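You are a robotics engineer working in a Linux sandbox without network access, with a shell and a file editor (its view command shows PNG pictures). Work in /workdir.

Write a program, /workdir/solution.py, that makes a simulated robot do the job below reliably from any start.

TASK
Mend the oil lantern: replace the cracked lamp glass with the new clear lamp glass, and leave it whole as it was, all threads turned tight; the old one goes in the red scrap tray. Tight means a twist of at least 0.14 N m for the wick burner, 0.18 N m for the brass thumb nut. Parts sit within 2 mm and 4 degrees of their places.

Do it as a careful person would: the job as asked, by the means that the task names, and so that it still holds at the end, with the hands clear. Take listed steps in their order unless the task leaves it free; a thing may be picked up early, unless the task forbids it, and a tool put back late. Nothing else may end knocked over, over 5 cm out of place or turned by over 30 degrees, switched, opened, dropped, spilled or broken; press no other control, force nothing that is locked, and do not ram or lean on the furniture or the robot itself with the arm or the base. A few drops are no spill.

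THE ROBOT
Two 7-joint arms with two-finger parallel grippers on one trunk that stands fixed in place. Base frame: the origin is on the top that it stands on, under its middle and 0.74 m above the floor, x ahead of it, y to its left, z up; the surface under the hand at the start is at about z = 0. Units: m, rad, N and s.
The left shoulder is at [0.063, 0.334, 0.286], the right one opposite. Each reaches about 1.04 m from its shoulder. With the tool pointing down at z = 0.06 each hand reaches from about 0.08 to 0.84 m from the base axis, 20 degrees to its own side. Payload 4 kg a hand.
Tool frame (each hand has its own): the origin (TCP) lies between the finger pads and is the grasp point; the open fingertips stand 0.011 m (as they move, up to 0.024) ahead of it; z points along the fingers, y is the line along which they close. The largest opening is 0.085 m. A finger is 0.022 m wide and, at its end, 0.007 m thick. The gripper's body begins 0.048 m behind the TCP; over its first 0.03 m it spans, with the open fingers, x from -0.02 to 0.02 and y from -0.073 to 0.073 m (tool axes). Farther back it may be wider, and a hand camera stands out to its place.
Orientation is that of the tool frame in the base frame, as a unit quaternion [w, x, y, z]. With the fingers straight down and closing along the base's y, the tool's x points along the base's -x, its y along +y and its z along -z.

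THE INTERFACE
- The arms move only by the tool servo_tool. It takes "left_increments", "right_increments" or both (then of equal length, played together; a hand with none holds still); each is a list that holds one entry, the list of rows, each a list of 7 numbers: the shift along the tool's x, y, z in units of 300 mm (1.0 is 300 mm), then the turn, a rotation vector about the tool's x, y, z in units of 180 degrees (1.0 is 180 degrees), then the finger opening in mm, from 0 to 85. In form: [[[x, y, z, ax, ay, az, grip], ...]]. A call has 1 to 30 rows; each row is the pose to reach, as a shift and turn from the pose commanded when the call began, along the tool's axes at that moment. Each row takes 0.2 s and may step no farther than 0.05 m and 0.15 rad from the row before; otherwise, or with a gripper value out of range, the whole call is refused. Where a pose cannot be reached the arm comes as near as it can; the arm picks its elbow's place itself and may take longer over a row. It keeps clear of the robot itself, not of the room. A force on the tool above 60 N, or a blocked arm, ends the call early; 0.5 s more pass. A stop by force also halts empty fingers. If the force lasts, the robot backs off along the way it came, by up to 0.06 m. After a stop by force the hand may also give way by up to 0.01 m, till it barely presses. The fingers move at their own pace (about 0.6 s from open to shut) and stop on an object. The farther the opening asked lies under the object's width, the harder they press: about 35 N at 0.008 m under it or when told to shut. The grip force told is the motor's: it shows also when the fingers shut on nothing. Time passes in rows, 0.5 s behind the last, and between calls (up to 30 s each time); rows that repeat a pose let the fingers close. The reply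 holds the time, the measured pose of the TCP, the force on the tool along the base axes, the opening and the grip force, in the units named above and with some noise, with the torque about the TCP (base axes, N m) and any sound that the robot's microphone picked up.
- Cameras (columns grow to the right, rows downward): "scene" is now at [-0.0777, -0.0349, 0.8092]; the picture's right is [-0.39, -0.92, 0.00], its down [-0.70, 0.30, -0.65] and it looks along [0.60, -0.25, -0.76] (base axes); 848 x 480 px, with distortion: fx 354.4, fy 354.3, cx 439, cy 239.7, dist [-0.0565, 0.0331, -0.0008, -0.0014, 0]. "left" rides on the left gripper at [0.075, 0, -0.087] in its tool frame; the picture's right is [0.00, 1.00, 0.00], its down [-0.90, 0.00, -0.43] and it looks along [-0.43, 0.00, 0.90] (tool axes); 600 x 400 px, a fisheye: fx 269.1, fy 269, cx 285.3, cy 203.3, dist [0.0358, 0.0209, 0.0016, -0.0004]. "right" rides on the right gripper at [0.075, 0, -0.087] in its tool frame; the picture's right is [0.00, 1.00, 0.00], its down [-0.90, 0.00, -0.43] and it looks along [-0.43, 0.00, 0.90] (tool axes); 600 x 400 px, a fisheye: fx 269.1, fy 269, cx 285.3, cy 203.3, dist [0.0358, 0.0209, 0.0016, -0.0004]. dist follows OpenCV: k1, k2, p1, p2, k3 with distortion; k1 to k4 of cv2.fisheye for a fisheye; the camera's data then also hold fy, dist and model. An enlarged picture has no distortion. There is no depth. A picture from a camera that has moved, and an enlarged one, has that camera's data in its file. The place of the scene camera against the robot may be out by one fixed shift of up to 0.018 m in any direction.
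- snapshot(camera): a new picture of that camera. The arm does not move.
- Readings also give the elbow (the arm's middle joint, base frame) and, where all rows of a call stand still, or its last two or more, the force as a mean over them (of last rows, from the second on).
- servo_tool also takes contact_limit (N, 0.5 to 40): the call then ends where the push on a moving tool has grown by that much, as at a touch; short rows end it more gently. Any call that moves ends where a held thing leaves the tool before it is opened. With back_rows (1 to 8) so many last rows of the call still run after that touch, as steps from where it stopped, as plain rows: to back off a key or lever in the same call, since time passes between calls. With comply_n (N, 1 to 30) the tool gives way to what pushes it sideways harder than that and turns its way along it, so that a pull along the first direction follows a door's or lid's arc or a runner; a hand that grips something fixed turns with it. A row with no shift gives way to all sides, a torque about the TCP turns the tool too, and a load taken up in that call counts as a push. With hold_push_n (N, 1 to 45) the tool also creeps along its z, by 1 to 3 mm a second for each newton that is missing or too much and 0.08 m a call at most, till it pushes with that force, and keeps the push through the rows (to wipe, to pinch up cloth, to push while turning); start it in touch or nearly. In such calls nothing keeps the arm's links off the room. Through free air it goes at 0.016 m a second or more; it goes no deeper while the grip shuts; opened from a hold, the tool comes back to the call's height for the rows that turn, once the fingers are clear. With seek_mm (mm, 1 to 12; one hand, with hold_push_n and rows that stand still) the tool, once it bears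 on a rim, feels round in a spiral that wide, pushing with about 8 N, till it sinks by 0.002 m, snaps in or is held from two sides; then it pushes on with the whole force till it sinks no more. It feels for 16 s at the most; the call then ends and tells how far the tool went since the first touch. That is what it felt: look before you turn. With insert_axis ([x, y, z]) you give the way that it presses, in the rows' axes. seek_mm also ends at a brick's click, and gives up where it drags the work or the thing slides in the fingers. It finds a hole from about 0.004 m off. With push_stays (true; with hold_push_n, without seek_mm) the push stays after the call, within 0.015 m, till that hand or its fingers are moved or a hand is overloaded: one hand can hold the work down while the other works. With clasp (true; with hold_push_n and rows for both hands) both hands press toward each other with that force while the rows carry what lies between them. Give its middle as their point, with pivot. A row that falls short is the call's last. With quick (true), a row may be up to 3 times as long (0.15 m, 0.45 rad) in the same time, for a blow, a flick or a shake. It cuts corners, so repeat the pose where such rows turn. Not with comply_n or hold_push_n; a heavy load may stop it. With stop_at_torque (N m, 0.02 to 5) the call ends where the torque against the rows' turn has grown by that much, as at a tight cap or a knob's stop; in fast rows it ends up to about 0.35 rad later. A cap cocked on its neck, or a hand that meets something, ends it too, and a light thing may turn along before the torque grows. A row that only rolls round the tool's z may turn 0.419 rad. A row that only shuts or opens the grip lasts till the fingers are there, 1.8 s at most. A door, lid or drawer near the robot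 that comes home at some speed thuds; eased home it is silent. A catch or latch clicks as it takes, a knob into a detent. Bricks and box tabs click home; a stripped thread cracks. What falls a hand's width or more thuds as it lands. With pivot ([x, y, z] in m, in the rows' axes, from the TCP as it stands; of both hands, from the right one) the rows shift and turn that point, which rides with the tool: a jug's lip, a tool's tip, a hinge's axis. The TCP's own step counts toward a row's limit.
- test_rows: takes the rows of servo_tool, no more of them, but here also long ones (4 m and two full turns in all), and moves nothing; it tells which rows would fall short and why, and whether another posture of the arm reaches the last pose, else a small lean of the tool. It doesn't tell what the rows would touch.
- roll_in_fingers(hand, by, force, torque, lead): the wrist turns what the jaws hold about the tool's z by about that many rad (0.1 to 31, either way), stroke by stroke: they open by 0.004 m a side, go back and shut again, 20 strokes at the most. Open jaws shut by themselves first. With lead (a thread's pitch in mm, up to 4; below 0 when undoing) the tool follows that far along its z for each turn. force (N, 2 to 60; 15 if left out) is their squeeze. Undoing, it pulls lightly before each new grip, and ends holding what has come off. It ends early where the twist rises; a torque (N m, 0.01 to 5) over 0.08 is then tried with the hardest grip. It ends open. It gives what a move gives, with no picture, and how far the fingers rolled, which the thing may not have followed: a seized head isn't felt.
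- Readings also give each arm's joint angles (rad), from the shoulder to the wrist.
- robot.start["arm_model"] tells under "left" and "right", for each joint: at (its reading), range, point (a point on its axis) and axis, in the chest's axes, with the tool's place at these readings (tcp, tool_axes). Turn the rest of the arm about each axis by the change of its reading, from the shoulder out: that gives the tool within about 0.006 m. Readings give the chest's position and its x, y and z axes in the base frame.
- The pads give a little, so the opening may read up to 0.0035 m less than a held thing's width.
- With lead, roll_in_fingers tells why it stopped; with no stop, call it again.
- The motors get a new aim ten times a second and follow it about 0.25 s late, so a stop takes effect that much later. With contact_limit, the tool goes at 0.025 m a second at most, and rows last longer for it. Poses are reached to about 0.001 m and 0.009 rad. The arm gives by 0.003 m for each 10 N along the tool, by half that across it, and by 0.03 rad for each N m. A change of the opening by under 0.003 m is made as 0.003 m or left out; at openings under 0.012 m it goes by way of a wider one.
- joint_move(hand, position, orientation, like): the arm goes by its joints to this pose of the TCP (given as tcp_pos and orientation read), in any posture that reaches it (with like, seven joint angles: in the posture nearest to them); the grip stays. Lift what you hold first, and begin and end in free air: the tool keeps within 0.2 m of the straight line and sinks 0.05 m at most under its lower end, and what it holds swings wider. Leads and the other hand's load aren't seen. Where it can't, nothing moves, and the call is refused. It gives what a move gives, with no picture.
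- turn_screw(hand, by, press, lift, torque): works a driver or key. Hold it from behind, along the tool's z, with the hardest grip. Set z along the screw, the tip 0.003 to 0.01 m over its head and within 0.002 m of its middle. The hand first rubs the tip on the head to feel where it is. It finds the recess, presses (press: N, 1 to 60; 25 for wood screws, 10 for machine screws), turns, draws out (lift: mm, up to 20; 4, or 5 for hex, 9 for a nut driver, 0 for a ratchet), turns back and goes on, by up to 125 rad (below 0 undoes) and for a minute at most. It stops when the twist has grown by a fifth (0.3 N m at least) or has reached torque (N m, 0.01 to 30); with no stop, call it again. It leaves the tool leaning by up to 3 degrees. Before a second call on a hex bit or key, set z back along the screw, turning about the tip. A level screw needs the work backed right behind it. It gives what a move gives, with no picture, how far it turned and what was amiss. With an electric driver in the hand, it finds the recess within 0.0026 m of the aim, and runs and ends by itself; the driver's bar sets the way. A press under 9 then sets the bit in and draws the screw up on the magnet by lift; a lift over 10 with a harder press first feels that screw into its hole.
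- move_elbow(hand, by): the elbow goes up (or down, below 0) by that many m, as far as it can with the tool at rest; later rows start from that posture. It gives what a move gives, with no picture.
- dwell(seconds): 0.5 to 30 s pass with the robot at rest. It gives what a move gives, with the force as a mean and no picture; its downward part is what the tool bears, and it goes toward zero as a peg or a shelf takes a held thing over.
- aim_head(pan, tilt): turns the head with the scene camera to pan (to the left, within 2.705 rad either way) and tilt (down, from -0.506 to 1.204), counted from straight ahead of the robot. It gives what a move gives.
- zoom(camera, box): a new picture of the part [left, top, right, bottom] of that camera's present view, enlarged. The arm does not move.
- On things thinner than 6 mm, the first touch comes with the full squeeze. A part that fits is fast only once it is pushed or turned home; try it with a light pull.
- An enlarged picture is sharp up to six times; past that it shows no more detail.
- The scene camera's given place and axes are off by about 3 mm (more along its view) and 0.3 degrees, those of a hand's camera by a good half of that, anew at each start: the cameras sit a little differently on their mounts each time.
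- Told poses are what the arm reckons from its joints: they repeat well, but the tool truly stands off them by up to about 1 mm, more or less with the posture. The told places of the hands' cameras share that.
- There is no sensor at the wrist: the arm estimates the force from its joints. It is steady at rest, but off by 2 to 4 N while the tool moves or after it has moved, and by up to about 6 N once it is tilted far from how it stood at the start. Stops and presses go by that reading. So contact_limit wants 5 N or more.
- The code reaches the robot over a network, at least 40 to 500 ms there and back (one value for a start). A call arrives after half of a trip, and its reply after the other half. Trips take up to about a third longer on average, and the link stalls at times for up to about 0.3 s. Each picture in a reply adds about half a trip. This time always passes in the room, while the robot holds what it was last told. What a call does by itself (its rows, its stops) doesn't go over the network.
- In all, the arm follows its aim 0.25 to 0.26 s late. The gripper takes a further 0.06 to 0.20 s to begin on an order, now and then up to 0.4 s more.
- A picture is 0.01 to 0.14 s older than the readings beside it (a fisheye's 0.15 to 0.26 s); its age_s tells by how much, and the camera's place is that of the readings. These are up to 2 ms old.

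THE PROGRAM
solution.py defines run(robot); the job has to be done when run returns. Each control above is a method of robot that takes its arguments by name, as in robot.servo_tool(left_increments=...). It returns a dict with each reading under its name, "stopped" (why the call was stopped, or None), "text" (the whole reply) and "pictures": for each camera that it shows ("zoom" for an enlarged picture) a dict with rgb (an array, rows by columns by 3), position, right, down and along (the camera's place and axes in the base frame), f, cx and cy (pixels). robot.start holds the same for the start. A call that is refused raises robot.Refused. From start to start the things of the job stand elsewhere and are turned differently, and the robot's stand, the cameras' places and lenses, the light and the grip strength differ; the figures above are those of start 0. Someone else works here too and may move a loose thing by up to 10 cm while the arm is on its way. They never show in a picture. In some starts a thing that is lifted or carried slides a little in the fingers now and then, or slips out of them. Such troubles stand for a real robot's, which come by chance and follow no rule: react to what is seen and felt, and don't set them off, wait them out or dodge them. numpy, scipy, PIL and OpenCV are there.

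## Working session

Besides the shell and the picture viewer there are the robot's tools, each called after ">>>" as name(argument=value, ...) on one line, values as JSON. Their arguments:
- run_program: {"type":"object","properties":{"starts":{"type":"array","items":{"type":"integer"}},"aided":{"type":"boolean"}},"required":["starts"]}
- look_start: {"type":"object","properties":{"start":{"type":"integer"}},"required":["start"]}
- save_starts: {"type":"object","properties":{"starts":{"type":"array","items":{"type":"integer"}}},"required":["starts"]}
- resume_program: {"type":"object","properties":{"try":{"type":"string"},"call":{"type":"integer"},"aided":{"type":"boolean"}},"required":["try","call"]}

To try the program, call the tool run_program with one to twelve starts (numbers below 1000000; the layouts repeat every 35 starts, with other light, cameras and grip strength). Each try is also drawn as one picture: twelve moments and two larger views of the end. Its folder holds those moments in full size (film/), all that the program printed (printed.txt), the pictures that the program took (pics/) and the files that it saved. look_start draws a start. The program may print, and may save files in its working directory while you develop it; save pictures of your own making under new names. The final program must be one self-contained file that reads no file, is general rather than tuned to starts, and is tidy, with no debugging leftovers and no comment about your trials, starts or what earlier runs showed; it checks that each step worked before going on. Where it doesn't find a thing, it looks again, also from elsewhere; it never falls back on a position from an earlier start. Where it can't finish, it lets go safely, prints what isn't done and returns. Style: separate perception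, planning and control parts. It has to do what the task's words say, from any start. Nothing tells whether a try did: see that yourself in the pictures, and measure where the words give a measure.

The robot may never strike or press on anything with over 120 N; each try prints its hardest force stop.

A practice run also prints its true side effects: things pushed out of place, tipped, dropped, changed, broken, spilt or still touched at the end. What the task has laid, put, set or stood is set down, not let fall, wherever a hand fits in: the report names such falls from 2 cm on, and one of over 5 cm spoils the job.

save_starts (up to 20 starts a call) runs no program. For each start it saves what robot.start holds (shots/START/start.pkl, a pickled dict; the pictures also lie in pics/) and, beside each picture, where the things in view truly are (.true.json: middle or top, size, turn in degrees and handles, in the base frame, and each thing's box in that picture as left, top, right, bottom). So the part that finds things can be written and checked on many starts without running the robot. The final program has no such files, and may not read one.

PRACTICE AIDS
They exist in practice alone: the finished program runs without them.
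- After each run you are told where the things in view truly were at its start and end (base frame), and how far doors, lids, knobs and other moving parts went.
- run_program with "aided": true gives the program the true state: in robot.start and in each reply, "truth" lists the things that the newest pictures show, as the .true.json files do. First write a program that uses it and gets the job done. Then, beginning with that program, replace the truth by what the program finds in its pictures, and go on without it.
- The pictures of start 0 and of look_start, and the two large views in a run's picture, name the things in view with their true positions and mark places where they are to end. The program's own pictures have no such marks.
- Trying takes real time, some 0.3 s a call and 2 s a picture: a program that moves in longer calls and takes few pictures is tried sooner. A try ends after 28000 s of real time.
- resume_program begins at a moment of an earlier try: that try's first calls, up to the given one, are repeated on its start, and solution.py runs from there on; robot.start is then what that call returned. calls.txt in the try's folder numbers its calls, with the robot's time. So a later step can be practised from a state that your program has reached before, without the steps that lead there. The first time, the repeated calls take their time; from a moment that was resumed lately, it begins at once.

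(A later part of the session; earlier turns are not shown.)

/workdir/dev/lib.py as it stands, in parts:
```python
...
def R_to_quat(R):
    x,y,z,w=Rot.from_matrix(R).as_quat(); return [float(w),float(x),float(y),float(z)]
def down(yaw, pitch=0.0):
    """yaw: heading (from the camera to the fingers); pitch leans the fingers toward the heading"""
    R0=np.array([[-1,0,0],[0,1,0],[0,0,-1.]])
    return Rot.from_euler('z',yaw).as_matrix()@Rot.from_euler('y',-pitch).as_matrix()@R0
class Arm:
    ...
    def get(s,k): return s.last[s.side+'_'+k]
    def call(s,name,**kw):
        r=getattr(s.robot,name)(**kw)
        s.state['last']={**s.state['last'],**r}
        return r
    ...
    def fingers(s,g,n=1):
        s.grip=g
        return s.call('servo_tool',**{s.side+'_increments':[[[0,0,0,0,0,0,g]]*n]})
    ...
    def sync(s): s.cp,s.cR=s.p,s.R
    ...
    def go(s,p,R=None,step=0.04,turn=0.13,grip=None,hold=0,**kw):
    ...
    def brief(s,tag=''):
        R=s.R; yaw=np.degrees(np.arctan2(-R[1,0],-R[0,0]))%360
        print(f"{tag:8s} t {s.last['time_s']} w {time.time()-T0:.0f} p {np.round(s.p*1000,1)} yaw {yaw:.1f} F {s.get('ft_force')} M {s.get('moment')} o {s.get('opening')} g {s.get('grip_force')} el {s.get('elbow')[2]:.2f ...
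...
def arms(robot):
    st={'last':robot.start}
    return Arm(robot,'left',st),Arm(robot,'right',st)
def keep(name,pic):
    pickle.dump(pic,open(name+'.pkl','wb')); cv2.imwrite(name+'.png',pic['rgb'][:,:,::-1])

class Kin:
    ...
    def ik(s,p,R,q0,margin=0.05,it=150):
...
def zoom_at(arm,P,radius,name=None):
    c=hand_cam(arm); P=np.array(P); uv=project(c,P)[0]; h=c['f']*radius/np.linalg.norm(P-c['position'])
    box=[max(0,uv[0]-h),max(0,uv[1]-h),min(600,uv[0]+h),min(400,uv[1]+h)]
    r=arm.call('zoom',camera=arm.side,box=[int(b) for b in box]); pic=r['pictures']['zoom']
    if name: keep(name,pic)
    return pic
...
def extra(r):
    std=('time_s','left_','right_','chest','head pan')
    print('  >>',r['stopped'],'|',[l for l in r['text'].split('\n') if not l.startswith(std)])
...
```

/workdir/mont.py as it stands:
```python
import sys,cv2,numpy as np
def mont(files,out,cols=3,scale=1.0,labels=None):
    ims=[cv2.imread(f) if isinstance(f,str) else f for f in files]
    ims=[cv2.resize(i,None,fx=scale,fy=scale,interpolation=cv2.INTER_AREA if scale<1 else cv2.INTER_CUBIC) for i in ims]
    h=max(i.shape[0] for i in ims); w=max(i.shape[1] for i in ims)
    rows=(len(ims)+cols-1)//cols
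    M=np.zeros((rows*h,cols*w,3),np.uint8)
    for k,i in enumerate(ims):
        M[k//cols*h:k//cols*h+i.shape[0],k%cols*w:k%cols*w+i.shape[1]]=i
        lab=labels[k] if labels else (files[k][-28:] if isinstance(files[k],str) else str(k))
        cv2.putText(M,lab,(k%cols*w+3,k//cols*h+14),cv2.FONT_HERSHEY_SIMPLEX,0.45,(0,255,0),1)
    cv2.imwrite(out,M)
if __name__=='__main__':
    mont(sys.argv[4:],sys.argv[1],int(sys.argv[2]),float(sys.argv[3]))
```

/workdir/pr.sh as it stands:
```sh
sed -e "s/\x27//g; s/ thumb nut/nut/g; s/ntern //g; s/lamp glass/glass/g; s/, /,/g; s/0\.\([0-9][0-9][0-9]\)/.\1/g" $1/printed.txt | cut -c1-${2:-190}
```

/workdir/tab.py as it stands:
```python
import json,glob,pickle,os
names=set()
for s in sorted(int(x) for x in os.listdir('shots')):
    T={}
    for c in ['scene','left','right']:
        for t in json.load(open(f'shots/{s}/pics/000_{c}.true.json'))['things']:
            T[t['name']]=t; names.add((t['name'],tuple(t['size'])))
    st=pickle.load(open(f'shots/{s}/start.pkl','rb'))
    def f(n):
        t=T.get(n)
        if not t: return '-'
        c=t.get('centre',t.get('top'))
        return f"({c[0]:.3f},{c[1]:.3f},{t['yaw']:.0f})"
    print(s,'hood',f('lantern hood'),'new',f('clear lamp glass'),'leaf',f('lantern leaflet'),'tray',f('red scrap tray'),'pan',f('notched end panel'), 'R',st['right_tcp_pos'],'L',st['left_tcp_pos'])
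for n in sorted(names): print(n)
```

View /workdir/v/m.png

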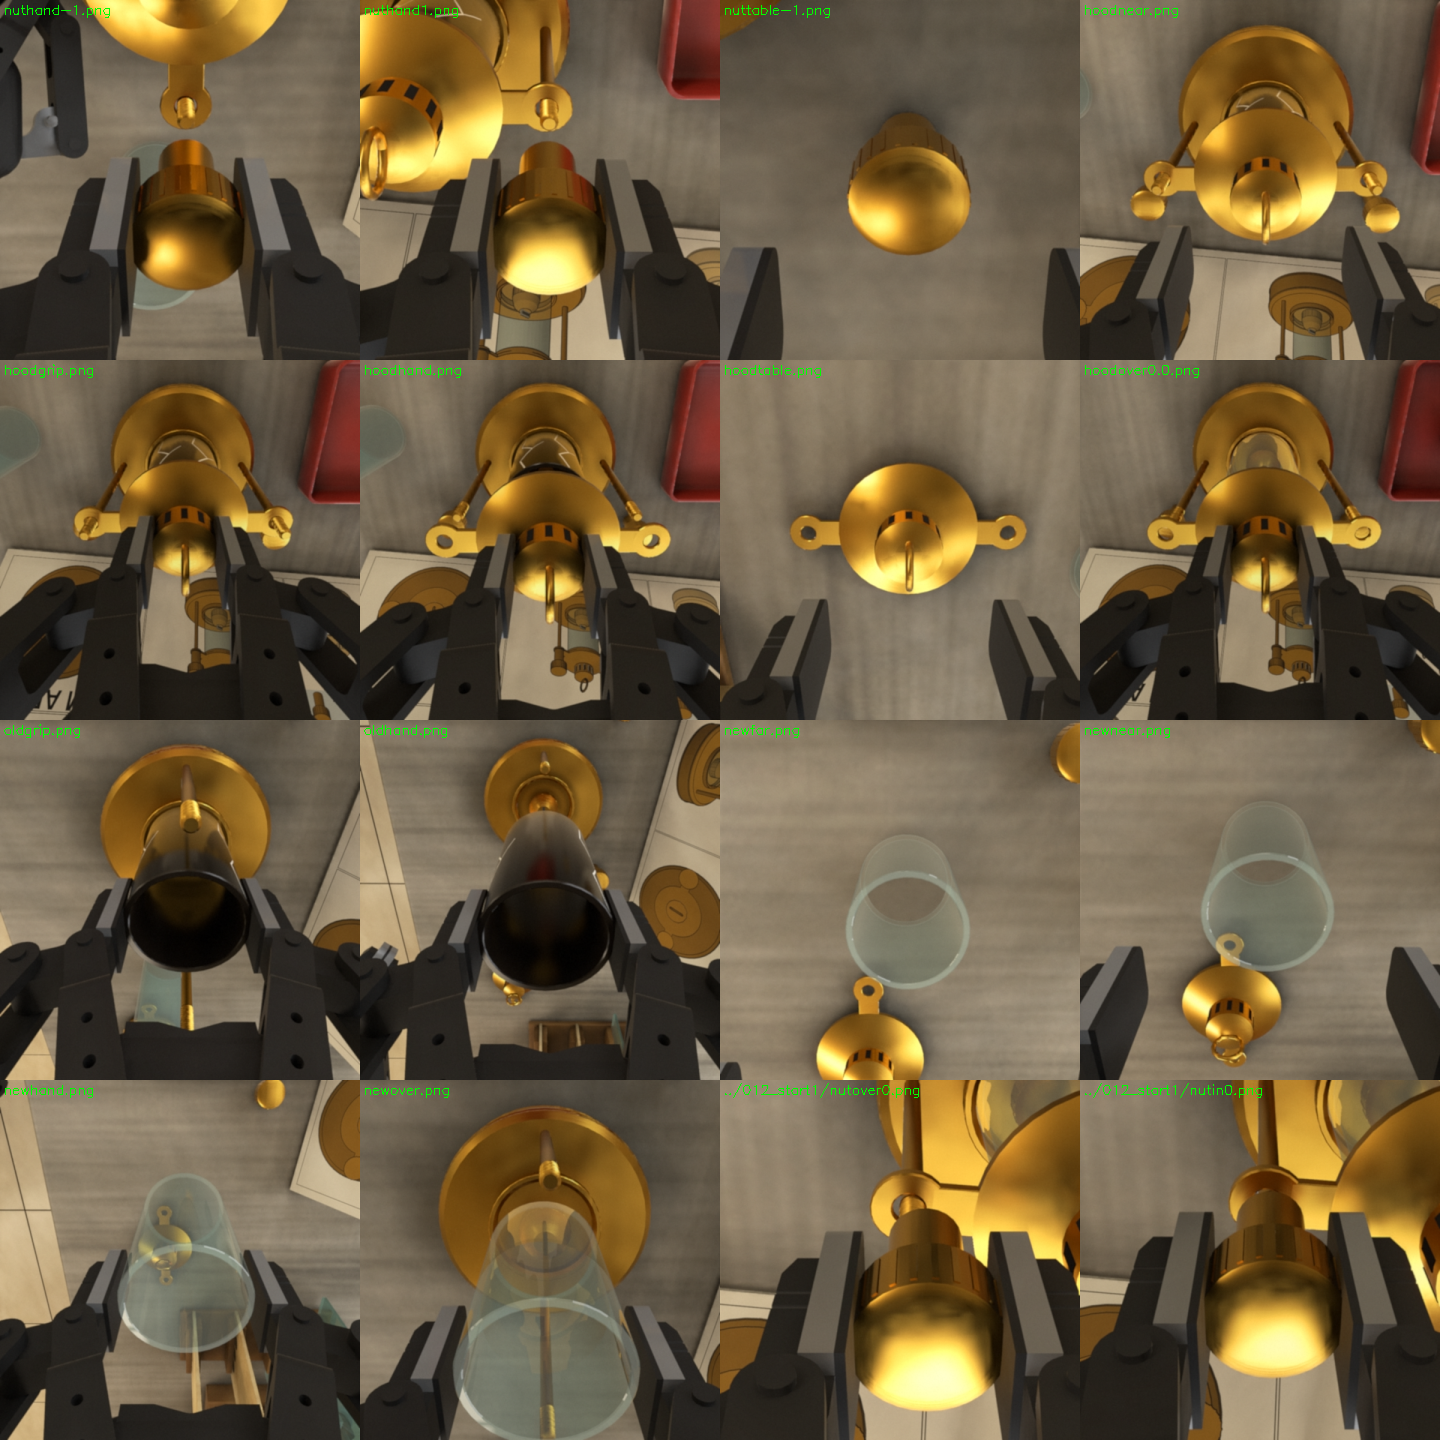

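View /workdir/v/m2.png

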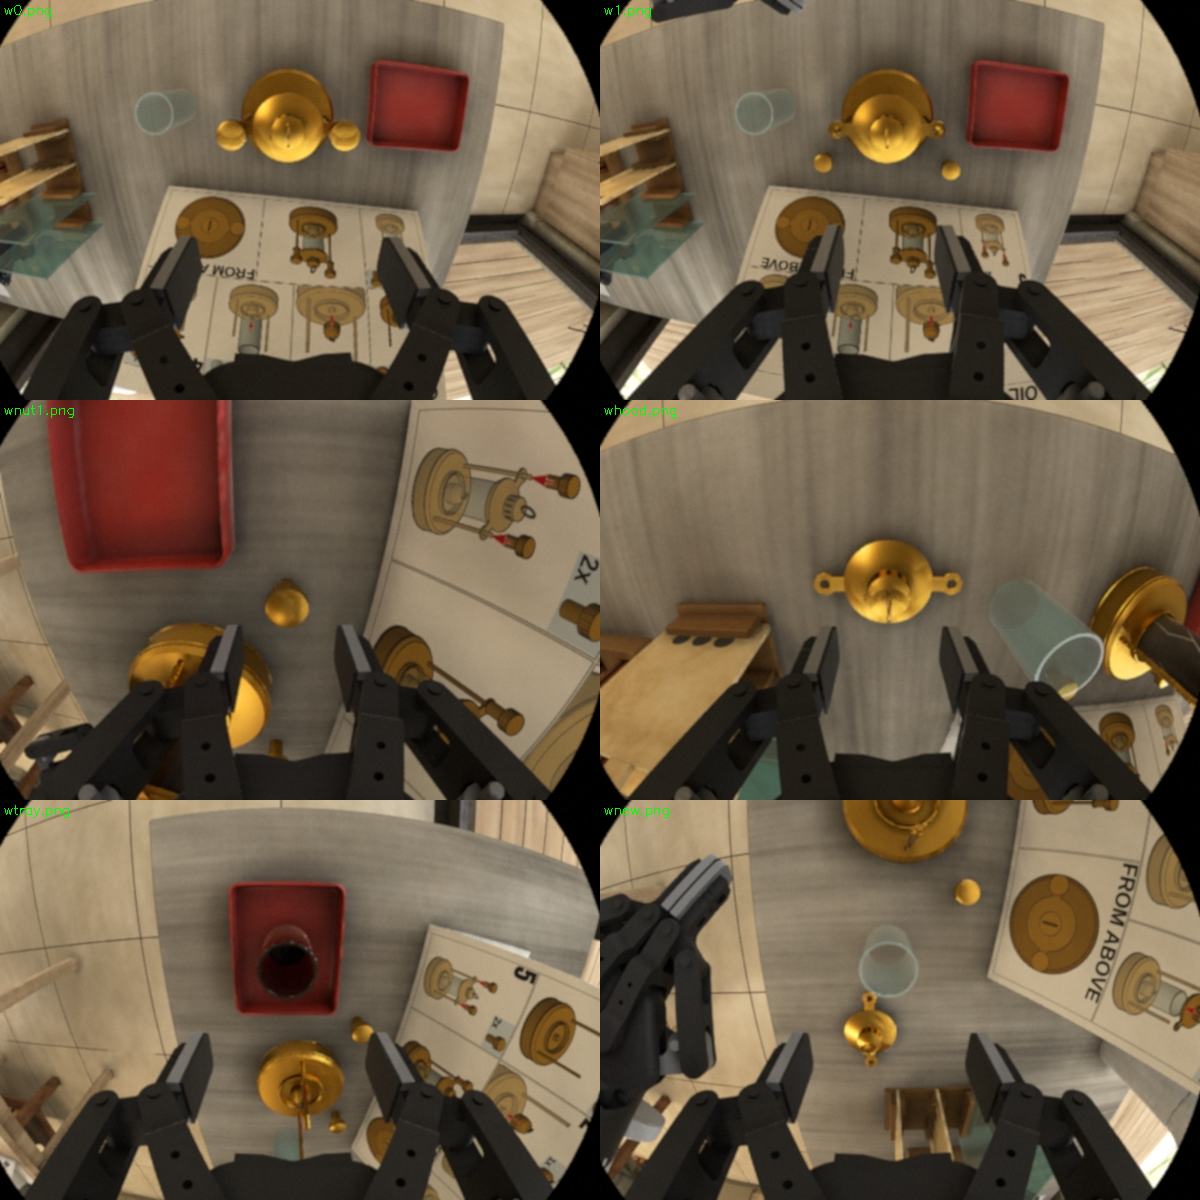

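```bash
cd /workdir; sed -n 1,45p runs/010_start1/calls.txt | cut -c1-150; sh pr.sh runs/010_start1 150 | sed -n 5,32p; python3 tab.py | cut -c1-150
```

```text
1 4.2 s servo_tool
2 7.6 s servo_tool
3 7.9 s snapshot
4 8.3 s zoom
5 10.2 s servo_tool
6 22.0 s joint_move
7 23.6 s servo_tool
8 24.7 s servo_tool
9 26.6 s servo_tool
10 28.4 s servo_tool
11 28.7 s zoom
12 29.2 s snapshot
13 31.1 s servo_tool
14 33.6 s servo_tool
15 34.8 s servo_tool
16 35.8 s servo_tool
17 36.8 s servo_tool
18 41.5 s servo_tool
19 49.9 s servo_tool
20 58.9 s servo_tool
21 67.4 s servo_tool
22 76.2 s servo_tool
23 84.7 s servo_tool
24 93.1 s servo_tool
25 101.6 s servo_tool
26 110.1 s servo_tool
27 117.0 s servo_tool
28 118.3 s servo_tool
29 118.6 s snapshot
30 120.5 s servo_tool
31 122.5 s servo_tool
32 122.8 s zoom
33 124.9 s servo_tool
34 126.9 s servo_tool
35 128.7 s servo_tool
36 129.9 s servo_tool
37 131.4 s servo_tool
38 131.8 s zoom
39 132.2 s snapshot
40 134.0 s servo_tool
41 134.3 s snapshot
42 134.7 s snapshot
43 138.0 s servo_tool
44 140.6 s servo_tool
45 142.0 s servo_tool
  truth: [(glass,[0.46,-.139,.045],23.0,0),(hood,[.559,-.262,.149],135.0,0),(nut,[.593,-.296,.147],135.0,0),(nut,[.524,-.227,.147],135.0,0),(glass,[.5
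0.67     t 41.5 w 91 p [ 524.3 -227.   163.6] yaw 309.8 F [-1.3,2.9,0.0] M [-0.36,-0.21,0.09] o .0248 g 36.6 el 0.54 j7 1.269 
1.33     t 49.9 w 122 p [ 524.9 -227.8  164.2] yaw 309.7 F [-2.1,-0.4,1.6] M [-0.39,-0.24,0.03] o .0253 g 38.3 el 0.54 j7 1.279 
2.00     t 58.9 w 155 p [ 524.6 -227.2  165.4] yaw 309.7 F [-0.7,-0.6,0.2] M [-0.32,-0.34,0.06] o .0253 g 37.7 el 0.54 j7 1.276 
2.67     t 67.4 w 183 p [ 524.4 -226.9  166.1] yaw 309.9 F [-1.9,1.7,0.7] M [-0.27,-0.14,0.21] o .0248 g 37.0 el 0.54 j7 1.286 
3.33     t 76.2 w 211 p [ 524.4 -226.6  166.5] yaw 309.8 F [-0.9,1.5,0.5] M [-0.09,-0.07,0.1] o .0253 g 38.8 el 0.54 j7 1.283 
4.00     t 84.7 w 239 p [ 524.1 -226.4  167. ] yaw 310.1 F [-2.1,1.8,0.0] M [-0.15,-0.17,0.1] o .0253 g 37.1 el 0.54 j7 1.286 
4.67     t 93.1 w 266 p [ 524.4 -226.8  168.1] yaw 309.9 F [-1.7,2.8,0.6] M [-0.41,-0.24,0.05] o .0248 g 37.1 el 0.54 j7 1.285 
5.33     t 101.6 w 294 p [ 524.  -226.7  168.3] yaw 310.1 F [-1.0,3.1,-0.7] M [-0.25,0.0,0.0] o .0253 g 37.9 el 0.53 j7 1.251 
6.00     t 110.1 w 324 p [ 524.2 -227.1  169.4] yaw 309.9 F [-2.6,0.7,0.2] M [-0.28,0.08,0.14] o .0253 g 37.4 el 0.53 j7 1.267 
6.40     t 117.0 w 347 p [ 523.4 -227.4  170.1] yaw 214.0 F [-4.8,-1.4,0.6] M [-0.27,0.04,0.03] o .0248 g 37.9 el 0.63 j7 .005 
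[.2979,-.3859,.6291] [-.202,.628,-.674,1.6,.431,1.07,.005]
pull     t 118.3 w 354 p [ 523.6 -227.   173.4] yaw 214.0 F [-3.2,-0.7,-1.4] M [-0.29,0.11,0.0] o .0248 g 36.9 el 0.63 j7 .009 
  truth: [(nut,[.593,-.296,.147],135.0,0),(nut,[.525,-.226,.156],-90.0,1)]
down     t 128.7 w 393 p [ 449.  -243.4   34.9] yaw 135.0 F [1.1,3.1,1.1] M [-0.51,0.09,0.17] o .0248 g 37.9 el 0.62 j7 -.728 stopped in row 5 (right 
  truth: [(nut,[.593,-.296,.147],135.0,0),(nut,[0.45,-.244,.018],-170.0,0)]
  truth: [(glass,[0.46,-.139,.045],23.0,0),(hood,[.558,-.261,.149],135.0,0),(nut,[.593,-.296,.147],135.0,0),(nut,[0.45,-.244,.018],-170.0,0),(glass,[.
0.67     t 150.4 w 470 p [ 593.  -296.4  163.9] yaw 309.9 F [-0.5,2.3,0.1] M [-0.1,0.03,0.07] o .0248 g 37.8 el 0.53 j7 1.555 
1.33     t 159.8 w 497 p [ 592.9 -296.3  165. ] yaw 310.2 F [-0.8,3.1,-1.6] M [-0.26,-0.14,0.12] o .0253 g 37.8 el 0.54 j7 1.588 
2.00     t 169.0 w 525 p [ 593.7 -296.7  165.2] yaw 310.1 F [-0.2,-0.8,0.2] M [-0.23,-0.01,0.17] o .0253 g 37.6 el 0.54 j7 1.604 
2.67     t 178.5 w 552 p [ 593.5 -296.9  166.1] yaw 309.9 F [2.5,0.4,0.2] M [-0.49,-0.05,0.1] o .0248 g 36.9 el 0.54 j7 1.6 
3.33     t 187.8 w 578 p [ 593.8 -297.1  166.8] yaw 309.9 F [2.2,-1.6,-0.9] M [-0.13,0.01,0.14] o .0253 g 38.2 el 0.54 j7 1.599 
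4.00     t 197.1 w 603 p [ 594.2 -297.3  168.1] yaw 310.1 F [0.7,-1.0,2.1] M [-0.33,-0.28,0.13] o .0253 g 37.7 el 0.54 j7 1.604 
4.67     t 206.3 w 628 p [ 593.9 -297.1  168.3] yaw 310.1 F [0.6,-2.3,0.2] M [-0.12,-0.32,0.1] o .0248 g 36.8 el 0.54 j7 1.604 
5.33     t 215.3 w 654 p [ 594.1 -297.2  169. ] yaw 310.1 F [-0.1,-0.6,0.7] M [-0.35,-0.33,0.09] o .0253 g 37.9 el 0.54 j7 1.585 
6.00     t 224.4 w 688 p [ 593.5 -297.   169.8] yaw 310.1 F [1.1,-1.1,0.1] M [-0.2,0.06,0.2] o .0253 g 37.8 el 0.53 j7 1.571 
6.40     t 231.7 w 710 p [ 592.8 -297.   169.9] yaw 214.1 F [0.5,-0.8,-0.1] M [-0.27,0.38,0.0] o .0248 g 37.2 el 0.60 j7 .204 
[.3271,-.413,0.6] [-.278,.737,-.621,1.377,0.44,1.168,.204]
0 hood (0.559,-0.262,135) new (0.542,-0.116,154) leaf (0.372,-0.468,145) tray (0.707,-0.382,135) pan (0.216,-0.003,135) R [0.3339, -0.3166, 0.393] L [
1 hood (0.559,-0.262,135) new (0.460,-0.139,23) leaf (0.403,-0.427,129) tray (0.707,-0.382,135) pan (0.216,-0.003,135) R [0.4051, -0.4788, 0.3505] L [
2 hood (0.559,-0.262,135) new (0.493,-0.099,-176) leaf (0.455,-0.485,119) tray (0.707,-0.382,135) pan (0.216,-0.003,135) R [0.3023, -0.3464, 0.4191] L
3 hood (0.559,-0.262,135) new (0.501,-0.084,-12) leaf (0.430,-0.524,143) tray (0.707,-0.382,135) pan (0.216,-0.003,135) R [0.405, -0.5219, 0.3725] L [
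4 hood (0.559,-0.262,135) new (0.505,-0.131,158) leaf (0.448,-0.511,152) tray (0.707,-0.382,135) pan (0.216,-0.003,135) R [0.4484, -0.5097, 0.3329] L 
5 hood (0.559,-0.262,135) new (0.341,-0.047,-131) leaf (0.465,-0.458,136) tray (0.707,-0.382,135) pan (0.216,-0.003,135) R [0.3415, -0.3083, 0.4068] L
6 hood (0.559,-0.262,135) new (0.477,-0.174,-89) leaf (0.435,-0.441,127) tray (0.707,-0.382,135) pan (0.216,-0.003,135) R [0.3076, -0.3425, 0.4189] L 
7 hood (0.559,-0.262,135) new (0.466,-0.165,121) leaf (0.394,-0.515,126) tray (0.707,-0.382,135) pan (0.216,-0.004,135) R [0.4135, -0.4712, 0.3942] L 
8 hood (0.559,-0.262,135) new (0.400,-0.069,16) leaf (0.460,-0.506,143) tray (0.707,-0.382,135) pan (0.216,-0.003,135) R [0.4982, -0.4769, 0.3367] L [
9 hood (0.559,-0.262,135) new (0.506,-0.126,-166) leaf (0.443,-0.497,133) tray (0.707,-0.382,135) pan (0.216,-0.003,135) R [0.428, -0.5203, 0.3272] L 
10 hood (0.559,-0.262,135) new (0.490,-0.121,91) leaf (0.422,-0.460,149) tray (0.707,-0.382,135) pan (0.216,-0.004,135) R [0.421, -0.4545, 0.4184] L [
11 hood (0.594,-0.297,135) new (0.516,-0.167,-26) leaf (0.461,-0.442,133) tray (0.742,-0.417,135) pan (0.251,-0.039,135) R [0.3862, -0.4802, 0.3808] L
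12 hood (0.559,-0.262,135) new (0.430,-0.112,-41) leaf (0.483,-0.477,126) tray (0.707,-0.382,135) pan (0.216,-0.004,135) R [0.423, -0.463, 0.4005] L [
14 hood (0.559,-0.262,135) new (0.464,-0.123,84) leaf (0.375,-0.365,129) tray (0.707,-0.382,135) pan (0.216,-0.003,135) R [0.3918, -0.4998, 0.3768] L 
15 hood (0.559,-0.262,135) new (0.469,-0.154,-66) leaf (0.373,-0.364,135) tray (0.707,-0.382,135) pan (0.216,-0.003,135) R [0.3687, -0.4512, 0.3358] L
16 hood (0.559,-0.262,135) new (0.391,-0.115,11) leaf (0.414,-0.426,136) tray (0.707,-0.382,135) pan (0.216,-0.003,135) R [0.4667, -0.4258, 0.316] L [
17 hood (0.559,-0.262,135) new (0.617,-0.159,-179) leaf (0.470,-0.501,140) tray (0.707,-0.382,135) pan (0.216,-0.004,135) R [0.4325, -0.5696, 0.3229] 
18 hood (0.559,-0.262,135) new (0.629,-0.157,-114) leaf (0.360,-0.485,129) tray (0.707,-0.382,135) pan (0.216,-0.003,135) R [0.3591, -0.4527, 0.347] L
19 hood (0.559,-0.262,135) new (0.443,-0.202,130) leaf (0.349,-0.376,130) tray (0.707,-0.382,135) pan (0.216,-0.003,135) R [0.3986, -0.5264, 0.3461] L
20 hood (0.559,-0.262,135) new (0.449,-0.098,-107) leaf (0.430,-0.469,119) tray (0.707,-0.382,135) pan (0.216,-0.003,135) R [0.3267, -0.3231, 0.3805] 
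21 hood (0.559,-0.262,135) new (0.474,-0.099,125) leaf (0.453,-0.523,142) tray (0.707,-0.382,135) pan (0.216,-0.003,135) R [0.4742, -0.4413, 0.3506] L
22 hood (0.559,-0.262,135) new (0.499,-0.100,-144) leaf (0.354,-0.365,133) tray (0.707,-0.382,135) pan (0.216,-0.003,135) R [0.4381, -0.573, 0.3273] L
23 hood (0.594,-0.297,135) new (0.541,-0.138,-74) leaf (0.390,-0.466,146) tray (0.742,-0.417,135) pan (0.251,-0.039,135) R [0.4262, -0.4401, 0.3818] L
24 hood (0.559,-0.262,135) new (0.421,-0.210,-124) leaf (0.321,-0.340,131) tray (0.707,-0.382,135) pan (0.216,-0.003,135) R [0.3895, -0.5025, 0.3795] 
25 hood (0.594,-0.297,135) new (0.432,-0.088,-120) leaf (0.380,-0.478,120) tray (0.742,-0.417,135) pan (0.251,-0.039,135) R [0.3304, -0.3197, 0.3985] 
26 hood (0.559,-0.262,135) new (0.459,-0.143,-11) leaf (0.478,-0.485,136) tray (0.707,-0.382,135) pan (0.216,-0.004,135) R [0.4546, -0.4317, 0.3579] L
27 hood (0.559,-0.262,135) new (0.435,-0.131,98) leaf (0.379,-0.380,141) tray (0.707,-0.382,135) pan (0.216,-0.003,135) R [0.4228, -0.475, 0.3455] L [
28 hood (0.559,-0.262,135) new (0.467,-0.022,70) leaf (0.419,-0.437,127) tray (0.707,-0.382,135) pan (0.216,-0.003,135) R [0.4976, -0.4504, 0.3228] L 
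29 hood (0.594,-0.297,135) new (0.506,-0.202,-3) leaf (0.488,-0.541,152) tray (0.743,-0.417,135) pan (0.251,-0.039,135) R [0.3482, -0.4689, 0.3871] L 
30 hood (0.594,-0.297,135) new (0.515,-0.148,75) leaf (0.375,-0.455,120) tray (0.742,-0.417,135) pan (0.251,-0.039,135) R [0.3423, -0.4689, 0.3861] L 
31 hood (0.594,-0.297,135) new (0.552,-0.181,-39) leaf (0.433,-0.447,128) tray (0.743,-0.417,135) pan (0.251,-0.039,135) R [0.3692, -0.5068, 0.331] L 
32 hood (0.559,-0.262,135) new (0.289,-0.146,64) leaf (0.359,-0.495,140) tray (0.707,-0.382,135) pan (0.216,-0.003,135) R [0.3897, -0.4912, 0.3718] L 
33 hood (0.559,-0.262,135) new (0.465,-0.155,-103) leaf (0.379,-0.485,125) tray (0.707,-0.382,135) pan (0.216,-0.003,135) R [0.4184, -0.4947, 0.3487] 
34 hood (0.559,-0.262,135) new (0.538,-0.122,177) leaf (0.448,-0.485,126) tray (0.707,-0.382,135) pan (0.216,-0.003,135) R [0.3362, -0.3136, 0.3971] L
('brass thumb nut', (0.026, 0.026, 0.036))
('clear lamp glass', (0.052, 0.051, 0.09))
('clear wide panel', (0.16, 0.004, 0.168))
('cracked lamp glass', (0.052, 0.051, 0.09))
('grooved post', (0.02, 0.02, 0.195))
('lantern hood', (0.116, 0.068, 0.058))
('lantern leaflet', (0.42, 0.193, 0.265))
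('lantern tank', (0.122, 0.122, 0.142))
('notched end panel', (0.11, 0.004, 0.168))
('red scrap tray', (0.14, 0.11))
('red scrap tray', (0.15, 0.12, 0.03))
```

```bash
cd /workdir; cat > dev/e4.py <<'EOF'
def run(robot):
    np.set_printoptions(precision=4,suppress=True,linewidth=200)
    L,R=arms(robot); rad=np.radians
    u=np.array([.7071,-.7071,0]); v=np.array([.7071,.7071,0]); Z=np.array([0,0,1.])
    def D(y): return down(rad(y))
    known={}
    def things(r):
        t=r.get('truth',[])
        if isinstance(t,dict): t=t.get('things',t)
        return t
    def note(r,tag):
        for t in things(r):
            if 'centre' not in t or 'nut' in t['name'] or 'panel' in t['name'] or 'post' in t['name']: continue
            c=np.array(t['centre']); o=known.get(t['name'])
            if o is not None and np.linalg.norm(o-c)>0.002 and not (t['name']=='clear lamp glass' and tag[0]=='h'): print('   moved',tag,t['name'],o,c,t['yaw'],t['tilt'])
            known[t['name']]=c
            if t['name']=='clear lamp glass' and tag[0]=='h': print('   inhand',tag,np.round((c-R.p)*1000),t['tilt'],R.get('opening'),R.get('grip_force'))
    def wide(name):
        r=R.call('snapshot',camera='right'); p=dict(r['pictures']['right']); p['truth']=things(r); p['tcp']=(R.p,R.R); keep(name,p); note(r,name)
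    def shot(name,P,rr):
        p=dict(zoom_at(R,P,rr)); p['truth']=things(R.last); p['tcp']=(R.p,R.R); keep(name,p); note(R.last,name)
    note(robot.start,'start')
    C=known.get('lantern hood',known.get('lantern tank'))*[1,1,0]
    print('J0',R.get('joint angles'),time.strftime('%H:%M:%S'))
    if R.p[2]<0.38: R.go([*R.p[:2],0.38])
    K=Kin(robot.start,'right'); top=C+0.38*Z-0.03*v
    q=K.ik(top,D(225),[0.19,0.26,0.1,1.26,0,1.62,0.7])
    R.call('joint_move',hand='right',position=[float(x) for x in top],orientation=R_to_quat(D(225)),like=[float(x) for x in q]); R.sync(); R.brief('survey'); print(q,R.get('joint angles'))
    R.go(top,D(225),hold=1); wide('w0')
    for y in (225,310,135):
        h=np.array([np.cos(rad(y)),np.sin(rad(y)),0])
        R.go(C+0.27*Z+0.035*h,D(y),turn=0.14,hold=1); shot(f'top{y}',C+0.11*Z,0.085)
    wide('w1')
    for rep in range(2):
        G=known['clear lamp glass']*[1,1,0]
        y=135
        R.go([*R.cp[:2],0.25]); R.go(G+0.25*Z,D(y),grip=80); R.go(G+0.16*Z,hold=1); shot(f'newnear{rep}',G+0.06*Z,0.07)
        if np.linalg.norm(known['clear lamp glass'][:2]-G[:2])>0.003:
            G=known['clear lamp glass']*[1,1,0]; R.go(G+0.16*Z,hold=1)
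        R.go(G+0.080*Z,step=0.02); R.fingers(47); R.brief('grip')
        r=R.go(G+0.11*Z,step=0.02,hold=1); shot(f'h{rep}a',R.cp-0.03*Z,0.06)
        if not r['stopped']:
            r=R.go(G+0.24*Z,hold=1); shot(f'h{rep}b',R.cp-0.03*Z,0.06)
        if not r['stopped']:
            r=R.go(G+0.24*Z-0.08*u,D(180))
            if not r['stopped']: r=R.go(G+0.24*Z,D(135),hold=1)
            shot(f'h{rep}c',R.cp-0.03*Z,0.06)
        if not r['stopped']:
            r=R.go(G+0.10*Z,hold=1)
        if r['stopped']:
            extra(r); R.brief('lost'); R.call('dwell',seconds=1); R.go([*R.p[:2],0.25],grip=80); wide('wlost'); print([t for t in things(R.last) if 'clear lamp' in t['name']]); break
        r=R.go(G+0.07*Z,step=0.004,contact_limit=7); R.brief('down'); R.fingers(80); R.go(G+0.2*Z); wide(f'w{rep+2}')
    print(time.strftime('%H:%M:%S'))
EOF
cat dev/lib.py dev/e4.py > solution.py
```

```text
(no output)
```

>>> run_program(starts=[2,3,4,5], aided=true)

```text
start 2: the program ran to its end; ended at 69 s after 46 calls; force stops 0; side effects: none; picture: runs/013_start2/film.png
truly, at the start (base frame, m): clear lamp glass middle [0.493, -0.099, 0.045], turned -176.0 degrees; lantern hood middle [0.559, -0.262, 0.149], turned 135.0 degrees; brass thumb nut middle [0.593, -0.296, 0.147], turned 135.0 degrees; brass thumb nut middle [0.524, -0.227, 0.147], turned 135.0 degrees; cracked lamp glass middle [0.559, -0.262, 0.081], turned 135.0 degrees; red scrap tray top [0.707, -0.382, 0.004], turned 135.0 degrees; notched end panel middle [0.258, 0.039, 0.092], turned 135.0 degrees; notched end panel middle [0.216, -0.003, 0.092], turned 135.0 degrees; lantern leaflet middle [0.455, -0.485, 0.133], turned 119.0 degrees; clear wide panel middle [0.173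, -0.046, 0.092], turned 135.0 degrees; grooved post middle [0.127, 0.103, 0.104], turned 135.0 degrees; clear wide panel middle [0.131, -0.088, 0.092], turned 135.0 degrees
truly, at the end (base frame, m): clear lamp glass middle [0.494, -0.101, 0.045], turned -174.0 degrees; lantern hood middle [0.559, -0.262, 0.149], turned 135.0 degrees; brass thumb nut middle [0.593, -0.296, 0.147], turned 135.0 degrees; brass thumb nut middle [0.524, -0.227, 0.147], turned 135.0 degrees; cracked lamp glass middle [0.559, -0.262, 0.081], turned 135.0 degrees; red scrap tray top [0.707, -0.382, 0.004], turned 135.0 degrees; lantern tank middle [0.559, -0.262, 0.071], turned 135.0 degrees; notched end panel middle [0.258, 0.039, 0.092], turned 135.0 degrees; notched end panel middle [0.216, -0.003, 0.092], turned 135.0 degrees; clear wide panel middle [0.173, -0.046, 0.092], turned 135.0 degrees; clear wide panel middle [0.131, -0.088, 0.092], turned 135.0 degrees; lantern leaflet middle [0.455, -0.485, 0.133], turned 119.0 degrees; red scrap tray middle [0.707, -0.382, 0.015], turned 135.0 degrees; grooved post middle [0.127, 0.103, 0.104], turned 135.0 degrees
J0 [1.395, -0.44, 0.866, 1.67, 0.339, 1.758, 2.627] 05:19:20
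survey   t 6.4 w 5 p [ 537.9 -283.7  379.7] yaw 224.8 F [-1.9, 1.1, -0.8] M [-0.12, -0.27, 0.01] o 0.0853 g 0.0 el 0.67 j7 0.719 
[ 0.1596  0.4038  0.1102  1.114  -0.0434  1.6259  0.7249] [0.157, 0.403, 0.103, 1.114, -0.038, 1.625, 0.719]
grip     t 29.2 w 30 p [492.  -98.8  80.3] yaw 135.1 F [-3.7, 0.7, 1.0] M [-0.06, -0.55, 0.03] o 0.0511 g 17.0 el 0.61 j7 -1.026 
   inhand h0a [  1.  -0. -36.] 0 0.0511 17.2
   inhand h0b [  0.  -1. -35.] 0 0.0511 16.9
  >> None | ['right hand out of reach, approached as far as the arm can: row 4 (row 4: the arm would meet the other arm; short by 0.014 m and 0.14 rad)', "right joints allow a turn about the tool's z of: [0.873, 0.0]"]
   inhand h0c [  1.  -1. -35.] 1 0.0511 17.3
down     t 41.6 w 54 p [ 492.6 -100.    79.7] yaw 135.3 F [-2.0, 0.6, 1.7] M [0.11, -0.14, -0.08] o 0.0511 g 17.5 el 0.61 j7 -1.025 stopped in row 8 (right hand): the force on the tool changed by as muc
   moved w2 clear lamp glass [ 0.494 -0.1    0.205] [ 0.493 -0.101  0.045] -175.0 0
grip     t 52.8 w 70 p [ 492.8 -101.1   80.4] yaw 135.0 F [-2.9, 1.5, 1.9] M [-0.11, -0.18, 0.1] o 0.0508 g 18.0 el 0.61 j7 -1.031 
   inhand h1a [  0.   0. -36.] 0 0.0508 18.1
   inhand h1b [  0.   0. -36.] 0 0.0508 17.8
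  >> None | ['right hand out of reach, approached as far as the arm can: row 4 (row 4: the arm would meet the other arm; short by 0.011 m and 0.105 rad)', "right joints allow a turn about the tool's z of: [1.047, 0.0]"]
   inhand h1c [ -0.   0. -35.] 0 0.0508 17.9
down     t 65.3 w 96 p [ 494.  -100.1   79.9] yaw 135.0 F [-2.0, -0.6, 0.8] M [0.26, -0.27, 0.24] o 0.0508 g 17.8 el 0.61 j7 -1.031 stopped in row 8 (right hand): the force on the tool changed by as muc
   moved w3 clear lamp glass [ 0.493 -0.1    0.205] [ 0.494 -0.101  0.045] -174.0 0
05:21:01

start 3: the program ran to its end; ended at 63 s after 47 calls; force stops 0; side effects: none; picture: runs/013_start3/film.png
truly, at the start (base frame, m): clear lamp glass middle [0.501, -0.084, 0.045], turned -12.0 degrees; lantern hood middle [0.559, -0.262, 0.149], turned 135.0 degrees; brass thumb nut middle [0.593, -0.296, 0.147], turned 135.0 degrees; brass thumb nut middle [0.524, -0.227, 0.147], turned 135.0 degrees; cracked lamp glass middle [0.559, -0.262, 0.081], turned 135.0 degrees; red scrap tray top [0.707, -0.382, 0.004], turned 135.0 degrees; lantern leaflet middle [0.43, -0.524, 0.133], turned 143.0 degrees; notched end panel middle [0.258, 0.039, 0.092], turned 135.0 degrees; notched end panel middle [0.216, -0.003, 0.092], turned 135.0 degrees; clear wide panel middle [0.173, -0.046, 0.092], turned 135.0 degrees; grooved post middle [0.127, 0.103, 0.104], turned 135.0 degrees; clear wide panel middle [0.131, -0.088, 0.092], turned 135.0 degrees
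truly, at the end (base frame, m): clear lamp glass middle [0.501, -0.084, 0.045], turned -12.0 degrees; lantern hood middle [0.559, -0.262, 0.149], turned 135.0 degrees; brass thumb nut middle [0.593, -0.296, 0.147], turned 135.0 degrees; brass thumb nut middle [0.524, -0.227, 0.147], turned 135.0 degrees; cracked lamp glass middle [0.559, -0.262, 0.081], turned 135.0 degrees; red scrap tray top [0.707, -0.382, 0.004], turned 135.0 degrees; lantern tank middle [0.559, -0.262, 0.071], turned 135.0 degrees; notched end panel middle [0.258, 0.039, 0.092], turned 135.0 degrees; notched end panel middle [0.216, -0.003, 0.092], turned 135.0 degrees; clear wide panel middle [0.173, -0.046, 0.092], turned 135.0 degrees; clear wide panel middle [0.131, -0.088, 0.092], turned 135.0 degrees; red scrap tray middle [0.707, -0.382, 0.015], turned 135.0 degrees; grooved post middle [0.127, 0.103, 0.104], turned 135.0 degrees
y 0.013 m and 0.0 rad)', "right joints allow a turn about the tool's z of: [0.0, 0.0]"]
   inhand h0a [   1.    0. -106.] 0 0.0473 0.1
   inhand h0b [   1.   -0. -195.] 0 0.0473 0.1
  >> None | ['right hand out of reach, approached as far as the arm can: row 2 (row 2: the arm would meet the other arm; short by 0.012 m and 0.122 rad)', "right joints allow a turn about the tool's z of: [0.175, -3.491]"]
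   inhand h0c [   0.    0. -194.] 0 0.0473 0.0
  >> None | ['right hand out of reach, approached as far as the arm can: row 3 (row 3: the arm would meet the other arm; short by 0.022 m and 0.0 rad)', "right joints allow a turn about the tool's z of: [0.0, 0.0]"]
  >> None | ['right hand out of reach, approached as far as the arm can: row 2 (row 2: the arm would meet the other arm; short by 0.007 m and 0.0 rad)', "right joints allow a turn about the tool's z of: [0.0, 0.0]"]
down     t 42.1 w 45 p [501.3 -84.4 155.6] yaw 135.0 F [1.4, 1.0, 1.7] M [-0.35, 0.41, 0.14] o 0.0473 g 0.0 el 0.53 j7 -0.571 
  >> None | ['right hand out of reach, approached as far as the arm can: row 1 (row 1: the arm would meet the other arm; short by 0.01 m and 0.0 rad)', "right joints allow a turn about the tool's z of: [0.0, 0.0]"]
grip     t 51.5 w 58 p [501.4 -84.2 149.8] yaw 135.0 F [1.2, 0.5, -0.3] M [-0.31, 0.39, 0.01] o 0.0473 g 0.1 el 0.54 j7 -0.572 
  >> None | ['right hand out of reach, approached as far as the arm can: row 1 (row 1: the arm would meet the other arm; short by 0.02 m and 0.0 rad)', "right joints allow a turn about the tool's z of: [0.0, 0.0]"]
   inhand h1a [  -0.    0. -105.] 0 0.0473 0.2
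   inhand h1b [   1.   -0. -195.] 0 0.0473 0.0
  >> None | ['right hand out of reach, approached as far as the arm can: row 2 (row 2: the arm would meet the other arm; short by 0.011 m and 0.105 rad)', "right joints allow a turn about the tool's z of: [0.0, -2.618]"]
   inhand h1c [   0.    1. -195.] 0 0.0473 0.1
  >> None | ['right hand out of reach, approached as far as the arm can: row 3 (row 3: the arm would meet the other arm; short by 0.018 m and 0.0 rad)', "right joints allow a turn about the tool's z of: [0.0, 0.0]"]
  >> None | ['right hand out of reach, approached as far as the arm can: row 1 (row 1: the arm would meet the other arm; short by 0.003 m and 0.0 rad)', "right joints allow a turn about the tool's z of: [0.0, 0.0]"]
down     t 60.1 w 72 p [500.7 -84.4 152.3] yaw 135.2 F [2.2, 0.4, -0.1] M [-0.25, 0.34, 0.09] o 0.0473 g 0.1 el 0.53 j7 -0.555 
05:20:35

start 4: the program ran to its end; ended at 81 s after 47 calls; force stops 0; side effects: none; picture: runs/013_start4/film.png
truly, at the start (base frame, m): clear lamp glass middle [0.505, -0.131, 0.045], turned 158.0 degrees; lantern hood middle [0.559, -0.262, 0.149], turned 135.0 degrees; brass thumb nut middle [0.593, -0.296, 0.147], turned 135.0 degrees; brass thumb nut middle [0.524, -0.227, 0.147], turned 135.0 degrees; cracked lamp glass middle [0.559, -0.262, 0.081], turned 135.0 degrees; red scrap tray top [0.707, -0.382, 0.004], turned 135.0 degrees; lantern leaflet middle [0.448, -0.511, 0.133], turned 152.0 degrees; notched end panel middle [0.258, 0.039, 0.092], turned 135.0 degrees; notched end panel middle [0.216, -0.003, 0.092], turned 135.0 degrees; lantern tank middle [0.559, -0.262, 0.071], turned 135.0 degrees; red scrap tray middle [0.707, -0.382, 0.015], turned 135.0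 degrees; clear wide panel middle [0.173, -0.046, 0.092], turned 135.0 degrees
truly, at the end (base frame, m): clear lamp glass middle [0.505, -0.13, 0.045], turned 158.0 degrees; lantern hood middle [0.559, -0.262, 0.149], turned 135.0 degrees; brass thumb nut middle [0.593, -0.296, 0.147], turned 135.0 degrees; brass thumb nut middle [0.524, -0.227, 0.147], turned 135.0 degrees; cracked lamp glass middle [0.559, -0.262, 0.081], turned 135.0 degrees; red scrap tray top [0.707, -0.382, 0.004], turned 135.0 degrees; lantern tank middle [0.559, -0.262, 0.071], turned 135.0 degrees; notched end panel middle [0.258, 0.039, 0.092], turned 135.0 degrees; notched end panel middle [0.216, -0.003, 0.092], turned 135.0 degrees; clear wide panel middle [0.173, -0.046, 0.092], turned 135.0 degrees; red scrap tray middle [0.707, -0.382, 0.015], turned 135.0 degrees; clear wide panel middle [0.131, -0.088, 0.092], turned 135.0 degrees; lantern leaflet middle [0.448, -0.511, 0.133], turned 152.0 degrees
J0 [0.096, 0.323, 0.754, 1.463, -0.222, 1.442, -2.48] 05:19:21
survey   t 11.4 w 10 p [ 537.6 -283.   379.7] yaw 225.1 F [-0.1, -1.1, 0.4] M [0.19, -0.09, 0.1] o 0.0852 g 0.0 el 0.67 j7 0.717 
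[ 0.1593  0.4036  0.1103  1.1148 -0.0434  1.6254  0.725 ] [0.145, 0.401, 0.084, 1.117, -0.033, 1.621, 0.717]
grip     t 35.8 w 37 p [ 504.9 -130.9   80.4] yaw 135.0 F [-0.3, -0.1, 1.4] M [0.09, -0.12, 0.18] o 0.0512 g 17.4 el 0.61 j7 -0.958 
   inhand h0a [  0.  -1. -36.] 0 0.0512 17.9
   inhand h0b [ -1.  -1. -36.] 0 0.0512 18.2
   inhand h0c [ -0.   0. -36.] 0 0.0512 17.7
down     t 50.0 w 62 p [ 504.6 -131.4   80.6] yaw 135.0 F [0.2, 1.3, 2.0] M [-0.18, -0.03, 0.12] o 0.0512 g 17.9 el 0.61 j7 -0.942 stopped in row 8 (right hand): the force on the tool changed by as muc
   moved w2 clear lamp glass [ 0.505 -0.131  0.205] [ 0.505 -0.131  0.045] 158.0 0
grip     t 62.8 w 80 p [ 504.9 -130.6   79.8] yaw 135.1 F [0.8, 1.0, 1.8] M [0.01, 0.15, 0.14] o 0.0512 g 17.7 el 0.61 j7 -0.96 
   inhand h1a [ -0.  -1. -35.] 0 0.0512 17.7
   inhand h1b [  0.  -0. -35.] 0 0.0512 18.0
   deviation right [-1.532  4.032  0.   ]
  >> None | ["right joints allow a turn about the tool's z of: [3.491, -4.538]"]
   inhand h1c [  0.  -0. -34.] 0 0.0512 18.1
down     t 77.0 w 112 p [ 504.9 -130.1   79.4] yaw 134.7 F [-0.8, 2.3, 1.0] M [-0.3, -0.07, 0.05] o 0.0512 g 17.8 el 0.61 j7 -0.963 stopped in row 8 (right hand): the force on the tool changed by as muc
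   moved w3 clear lamp glass [ 0.505 -0.131  0.206] [ 0.505 -0.13   0.045] 158.0 0
05:21:19

start 5: the program ran to its end; ended at 60 s after 46 calls; force stops 0; side effects: none; picture: runs/013_start5/film.png
truly, at the start (base frame, m): clear lamp glass middle [0.341, -0.047, 0.045], turned -131.0 degrees; lantern hood middle [0.559, -0.262, 0.149], turned 135.0 degrees; brass thumb nut middle [0.593, -0.296, 0.147], turned 135.0 degrees; brass thumb nut middle [0.524, -0.227, 0.147], turned 135.0 degrees; cracked lamp glass middle [0.559, -0.262, 0.081], turned 135.0 degrees; red scrap tray top [0.707, -0.382, 0.004], turned 135.0 degrees; lantern tank middle [0.559, -0.262, 0.071], turned 135.0 degrees; lantern leaflet middle [0.465, -0.458, 0.133], turned 136.0 degrees; notched end panel middle [0.258, 0.039, 0.092], turned 135.0 degrees; notched end panel middle [0.216, -0.003, 0.092], turned 135.0 degrees; clear wide panel middle [0.173, -0.046, 0.092], turned 135.0 degrees; clear wide panel middle [0.131, -0.088, 0.092], turned 135.0 degrees
truly, at the end (base frame, m): clear lamp glass middle [0.343, -0.046, 0.045], turned -126.0 degrees; lantern hood middle [0.559, -0.262, 0.149], turned 135.0 degrees; brass thumb nut middle [0.593, -0.296, 0.147], turned 135.0 degrees; brass thumb nut middle [0.524, -0.227, 0.147], turned 135.0 degrees; cracked lamp glass middle [0.559, -0.262, 0.081], turned 135.0 degrees; red scrap tray top [0.707, -0.382, 0.004], turned 135.0 degrees; notched end panel middle [0.216, -0.003, 0.092], turned 135.0 degrees; notched end panel middle [0.238, 0.059, 0.098], turned 135.0 degrees; clear wide panel middle [0.173, -0.046, 0.092], turned 135.0 degrees; clear wide panel middle [0.131, -0.088, 0.092], turned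 135.0 degrees; grooved post middle [0.127, 0.103, 0.104], turned 135.0 degrees; grooved post middle [0.081, 0.057, 0.104], turned 135.0 degrees; grooved post middle [0.081, 0.148, 0.104], turned 135.0 degrees; grooved post middle [0.036, 0.103, 0.104], turned 135.0 degrees; lantern tank middle [0.559, -0.262, 0.071], turned 135.0 degrees; lantern leaflet middle [0.465, -0.458, 0.133], turned 136.0 degrees
J0 [1.859, -0.536, 1.044, 1.635, 0.468, 1.775, 2.361] 05:19:21
survey   t 5.5 w 5 p [ 538.2 -283.4  379.4] yaw 225.0 F [1.7, 2.0, -1.2] M [-0.21, 0.27, 0.09] o 0.0852 g 0.0 el 0.67 j7 0.719 
[ 0.1592  0.4039  0.1104  1.114  -0.0434  1.6259  0.7251] [0.147, 0.405, 0.087, 1.115, -0.033, 1.623, 0.719]
grip     t 24.8 w 30 p [340.4 -46.6  80.8] yaw 135.0 F [0.3, 1.3, 0.0] M [-0.25, 0.04, -0.02] o 0.052 g 23.4 el 0.64 j7 -1.379 
   inhand h0a [  1.   0. -36.] 0 0.052 23.7
   inhand h0b [  0.   0. -35.] 0 0.052 23.2
   inhand h0c [  1.   0. -36.] 1 0.0512 22.6
down     t 36.2 w 50 p [340.6 -46.9  80.9] yaw 135.2 F [-0.4, 2.2, 0.1] M [-0.36, 0.07, 0.01] o 0.0512 g 22.7 el 0.64 j7 -1.363 stopped in row 8 (right hand): the force on the tool changed by as muc
   moved w2 clear lamp glass [ 0.342 -0.047  0.205] [ 0.342 -0.047  0.045] -126.0 0
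grip     t 45.4 w 62 p [341.8 -47.   79.7] yaw 134.8 F [0.4, 0.1, 0.0] M [-0.17, -0.05, -0.03] o 0.0512 g 23.3 el 0.64 j7 -1.377 
   inhand h1a [  0.   1. -35.] 0 0.0512 23.0
   inhand h1b [  1.   0. -34.] 0 0.0512 23.2
   inhand h1c [  1.   0. -34.] 0 0.0512 23.2
down     t 57.0 w 86 p [342.6 -46.6  79.6] yaw 134.8 F [0.5, 0.7, 0.3] M [-0.09, 0.09, 0.01] o 0.0512 g 22.7 el 0.64 j7 -1.365 stopped in row 8 (right hand): the force on the tool changed by as muc
   moved w3 clear lamp glass [ 0.343 -0.047  0.206] [ 0.343 -0.046  0.045] -126.0 0
05:20:51
```

```bash
cd /workdir/runs; ls 013_start2/pics | head -12; python3 ../mont.py ../v/m.png 4 0.55 013_start{2,3,4,5}/top225.png 013_start{2,3,4,5}/top310.png 013_start{2,3,4,5}/newnear0.png;  python3 ../mont.py ../v/m2.png 2 1 013_start{2,3,4,5}/w0.png
```

```text
000_left.json
000_left.png
000_right.json
000_right.png
000_scene.json
000_scene.png
004_right.json
004_right.png
006_zoom.json
006_zoom.png
009_zoom.json
009_zoom.png
```

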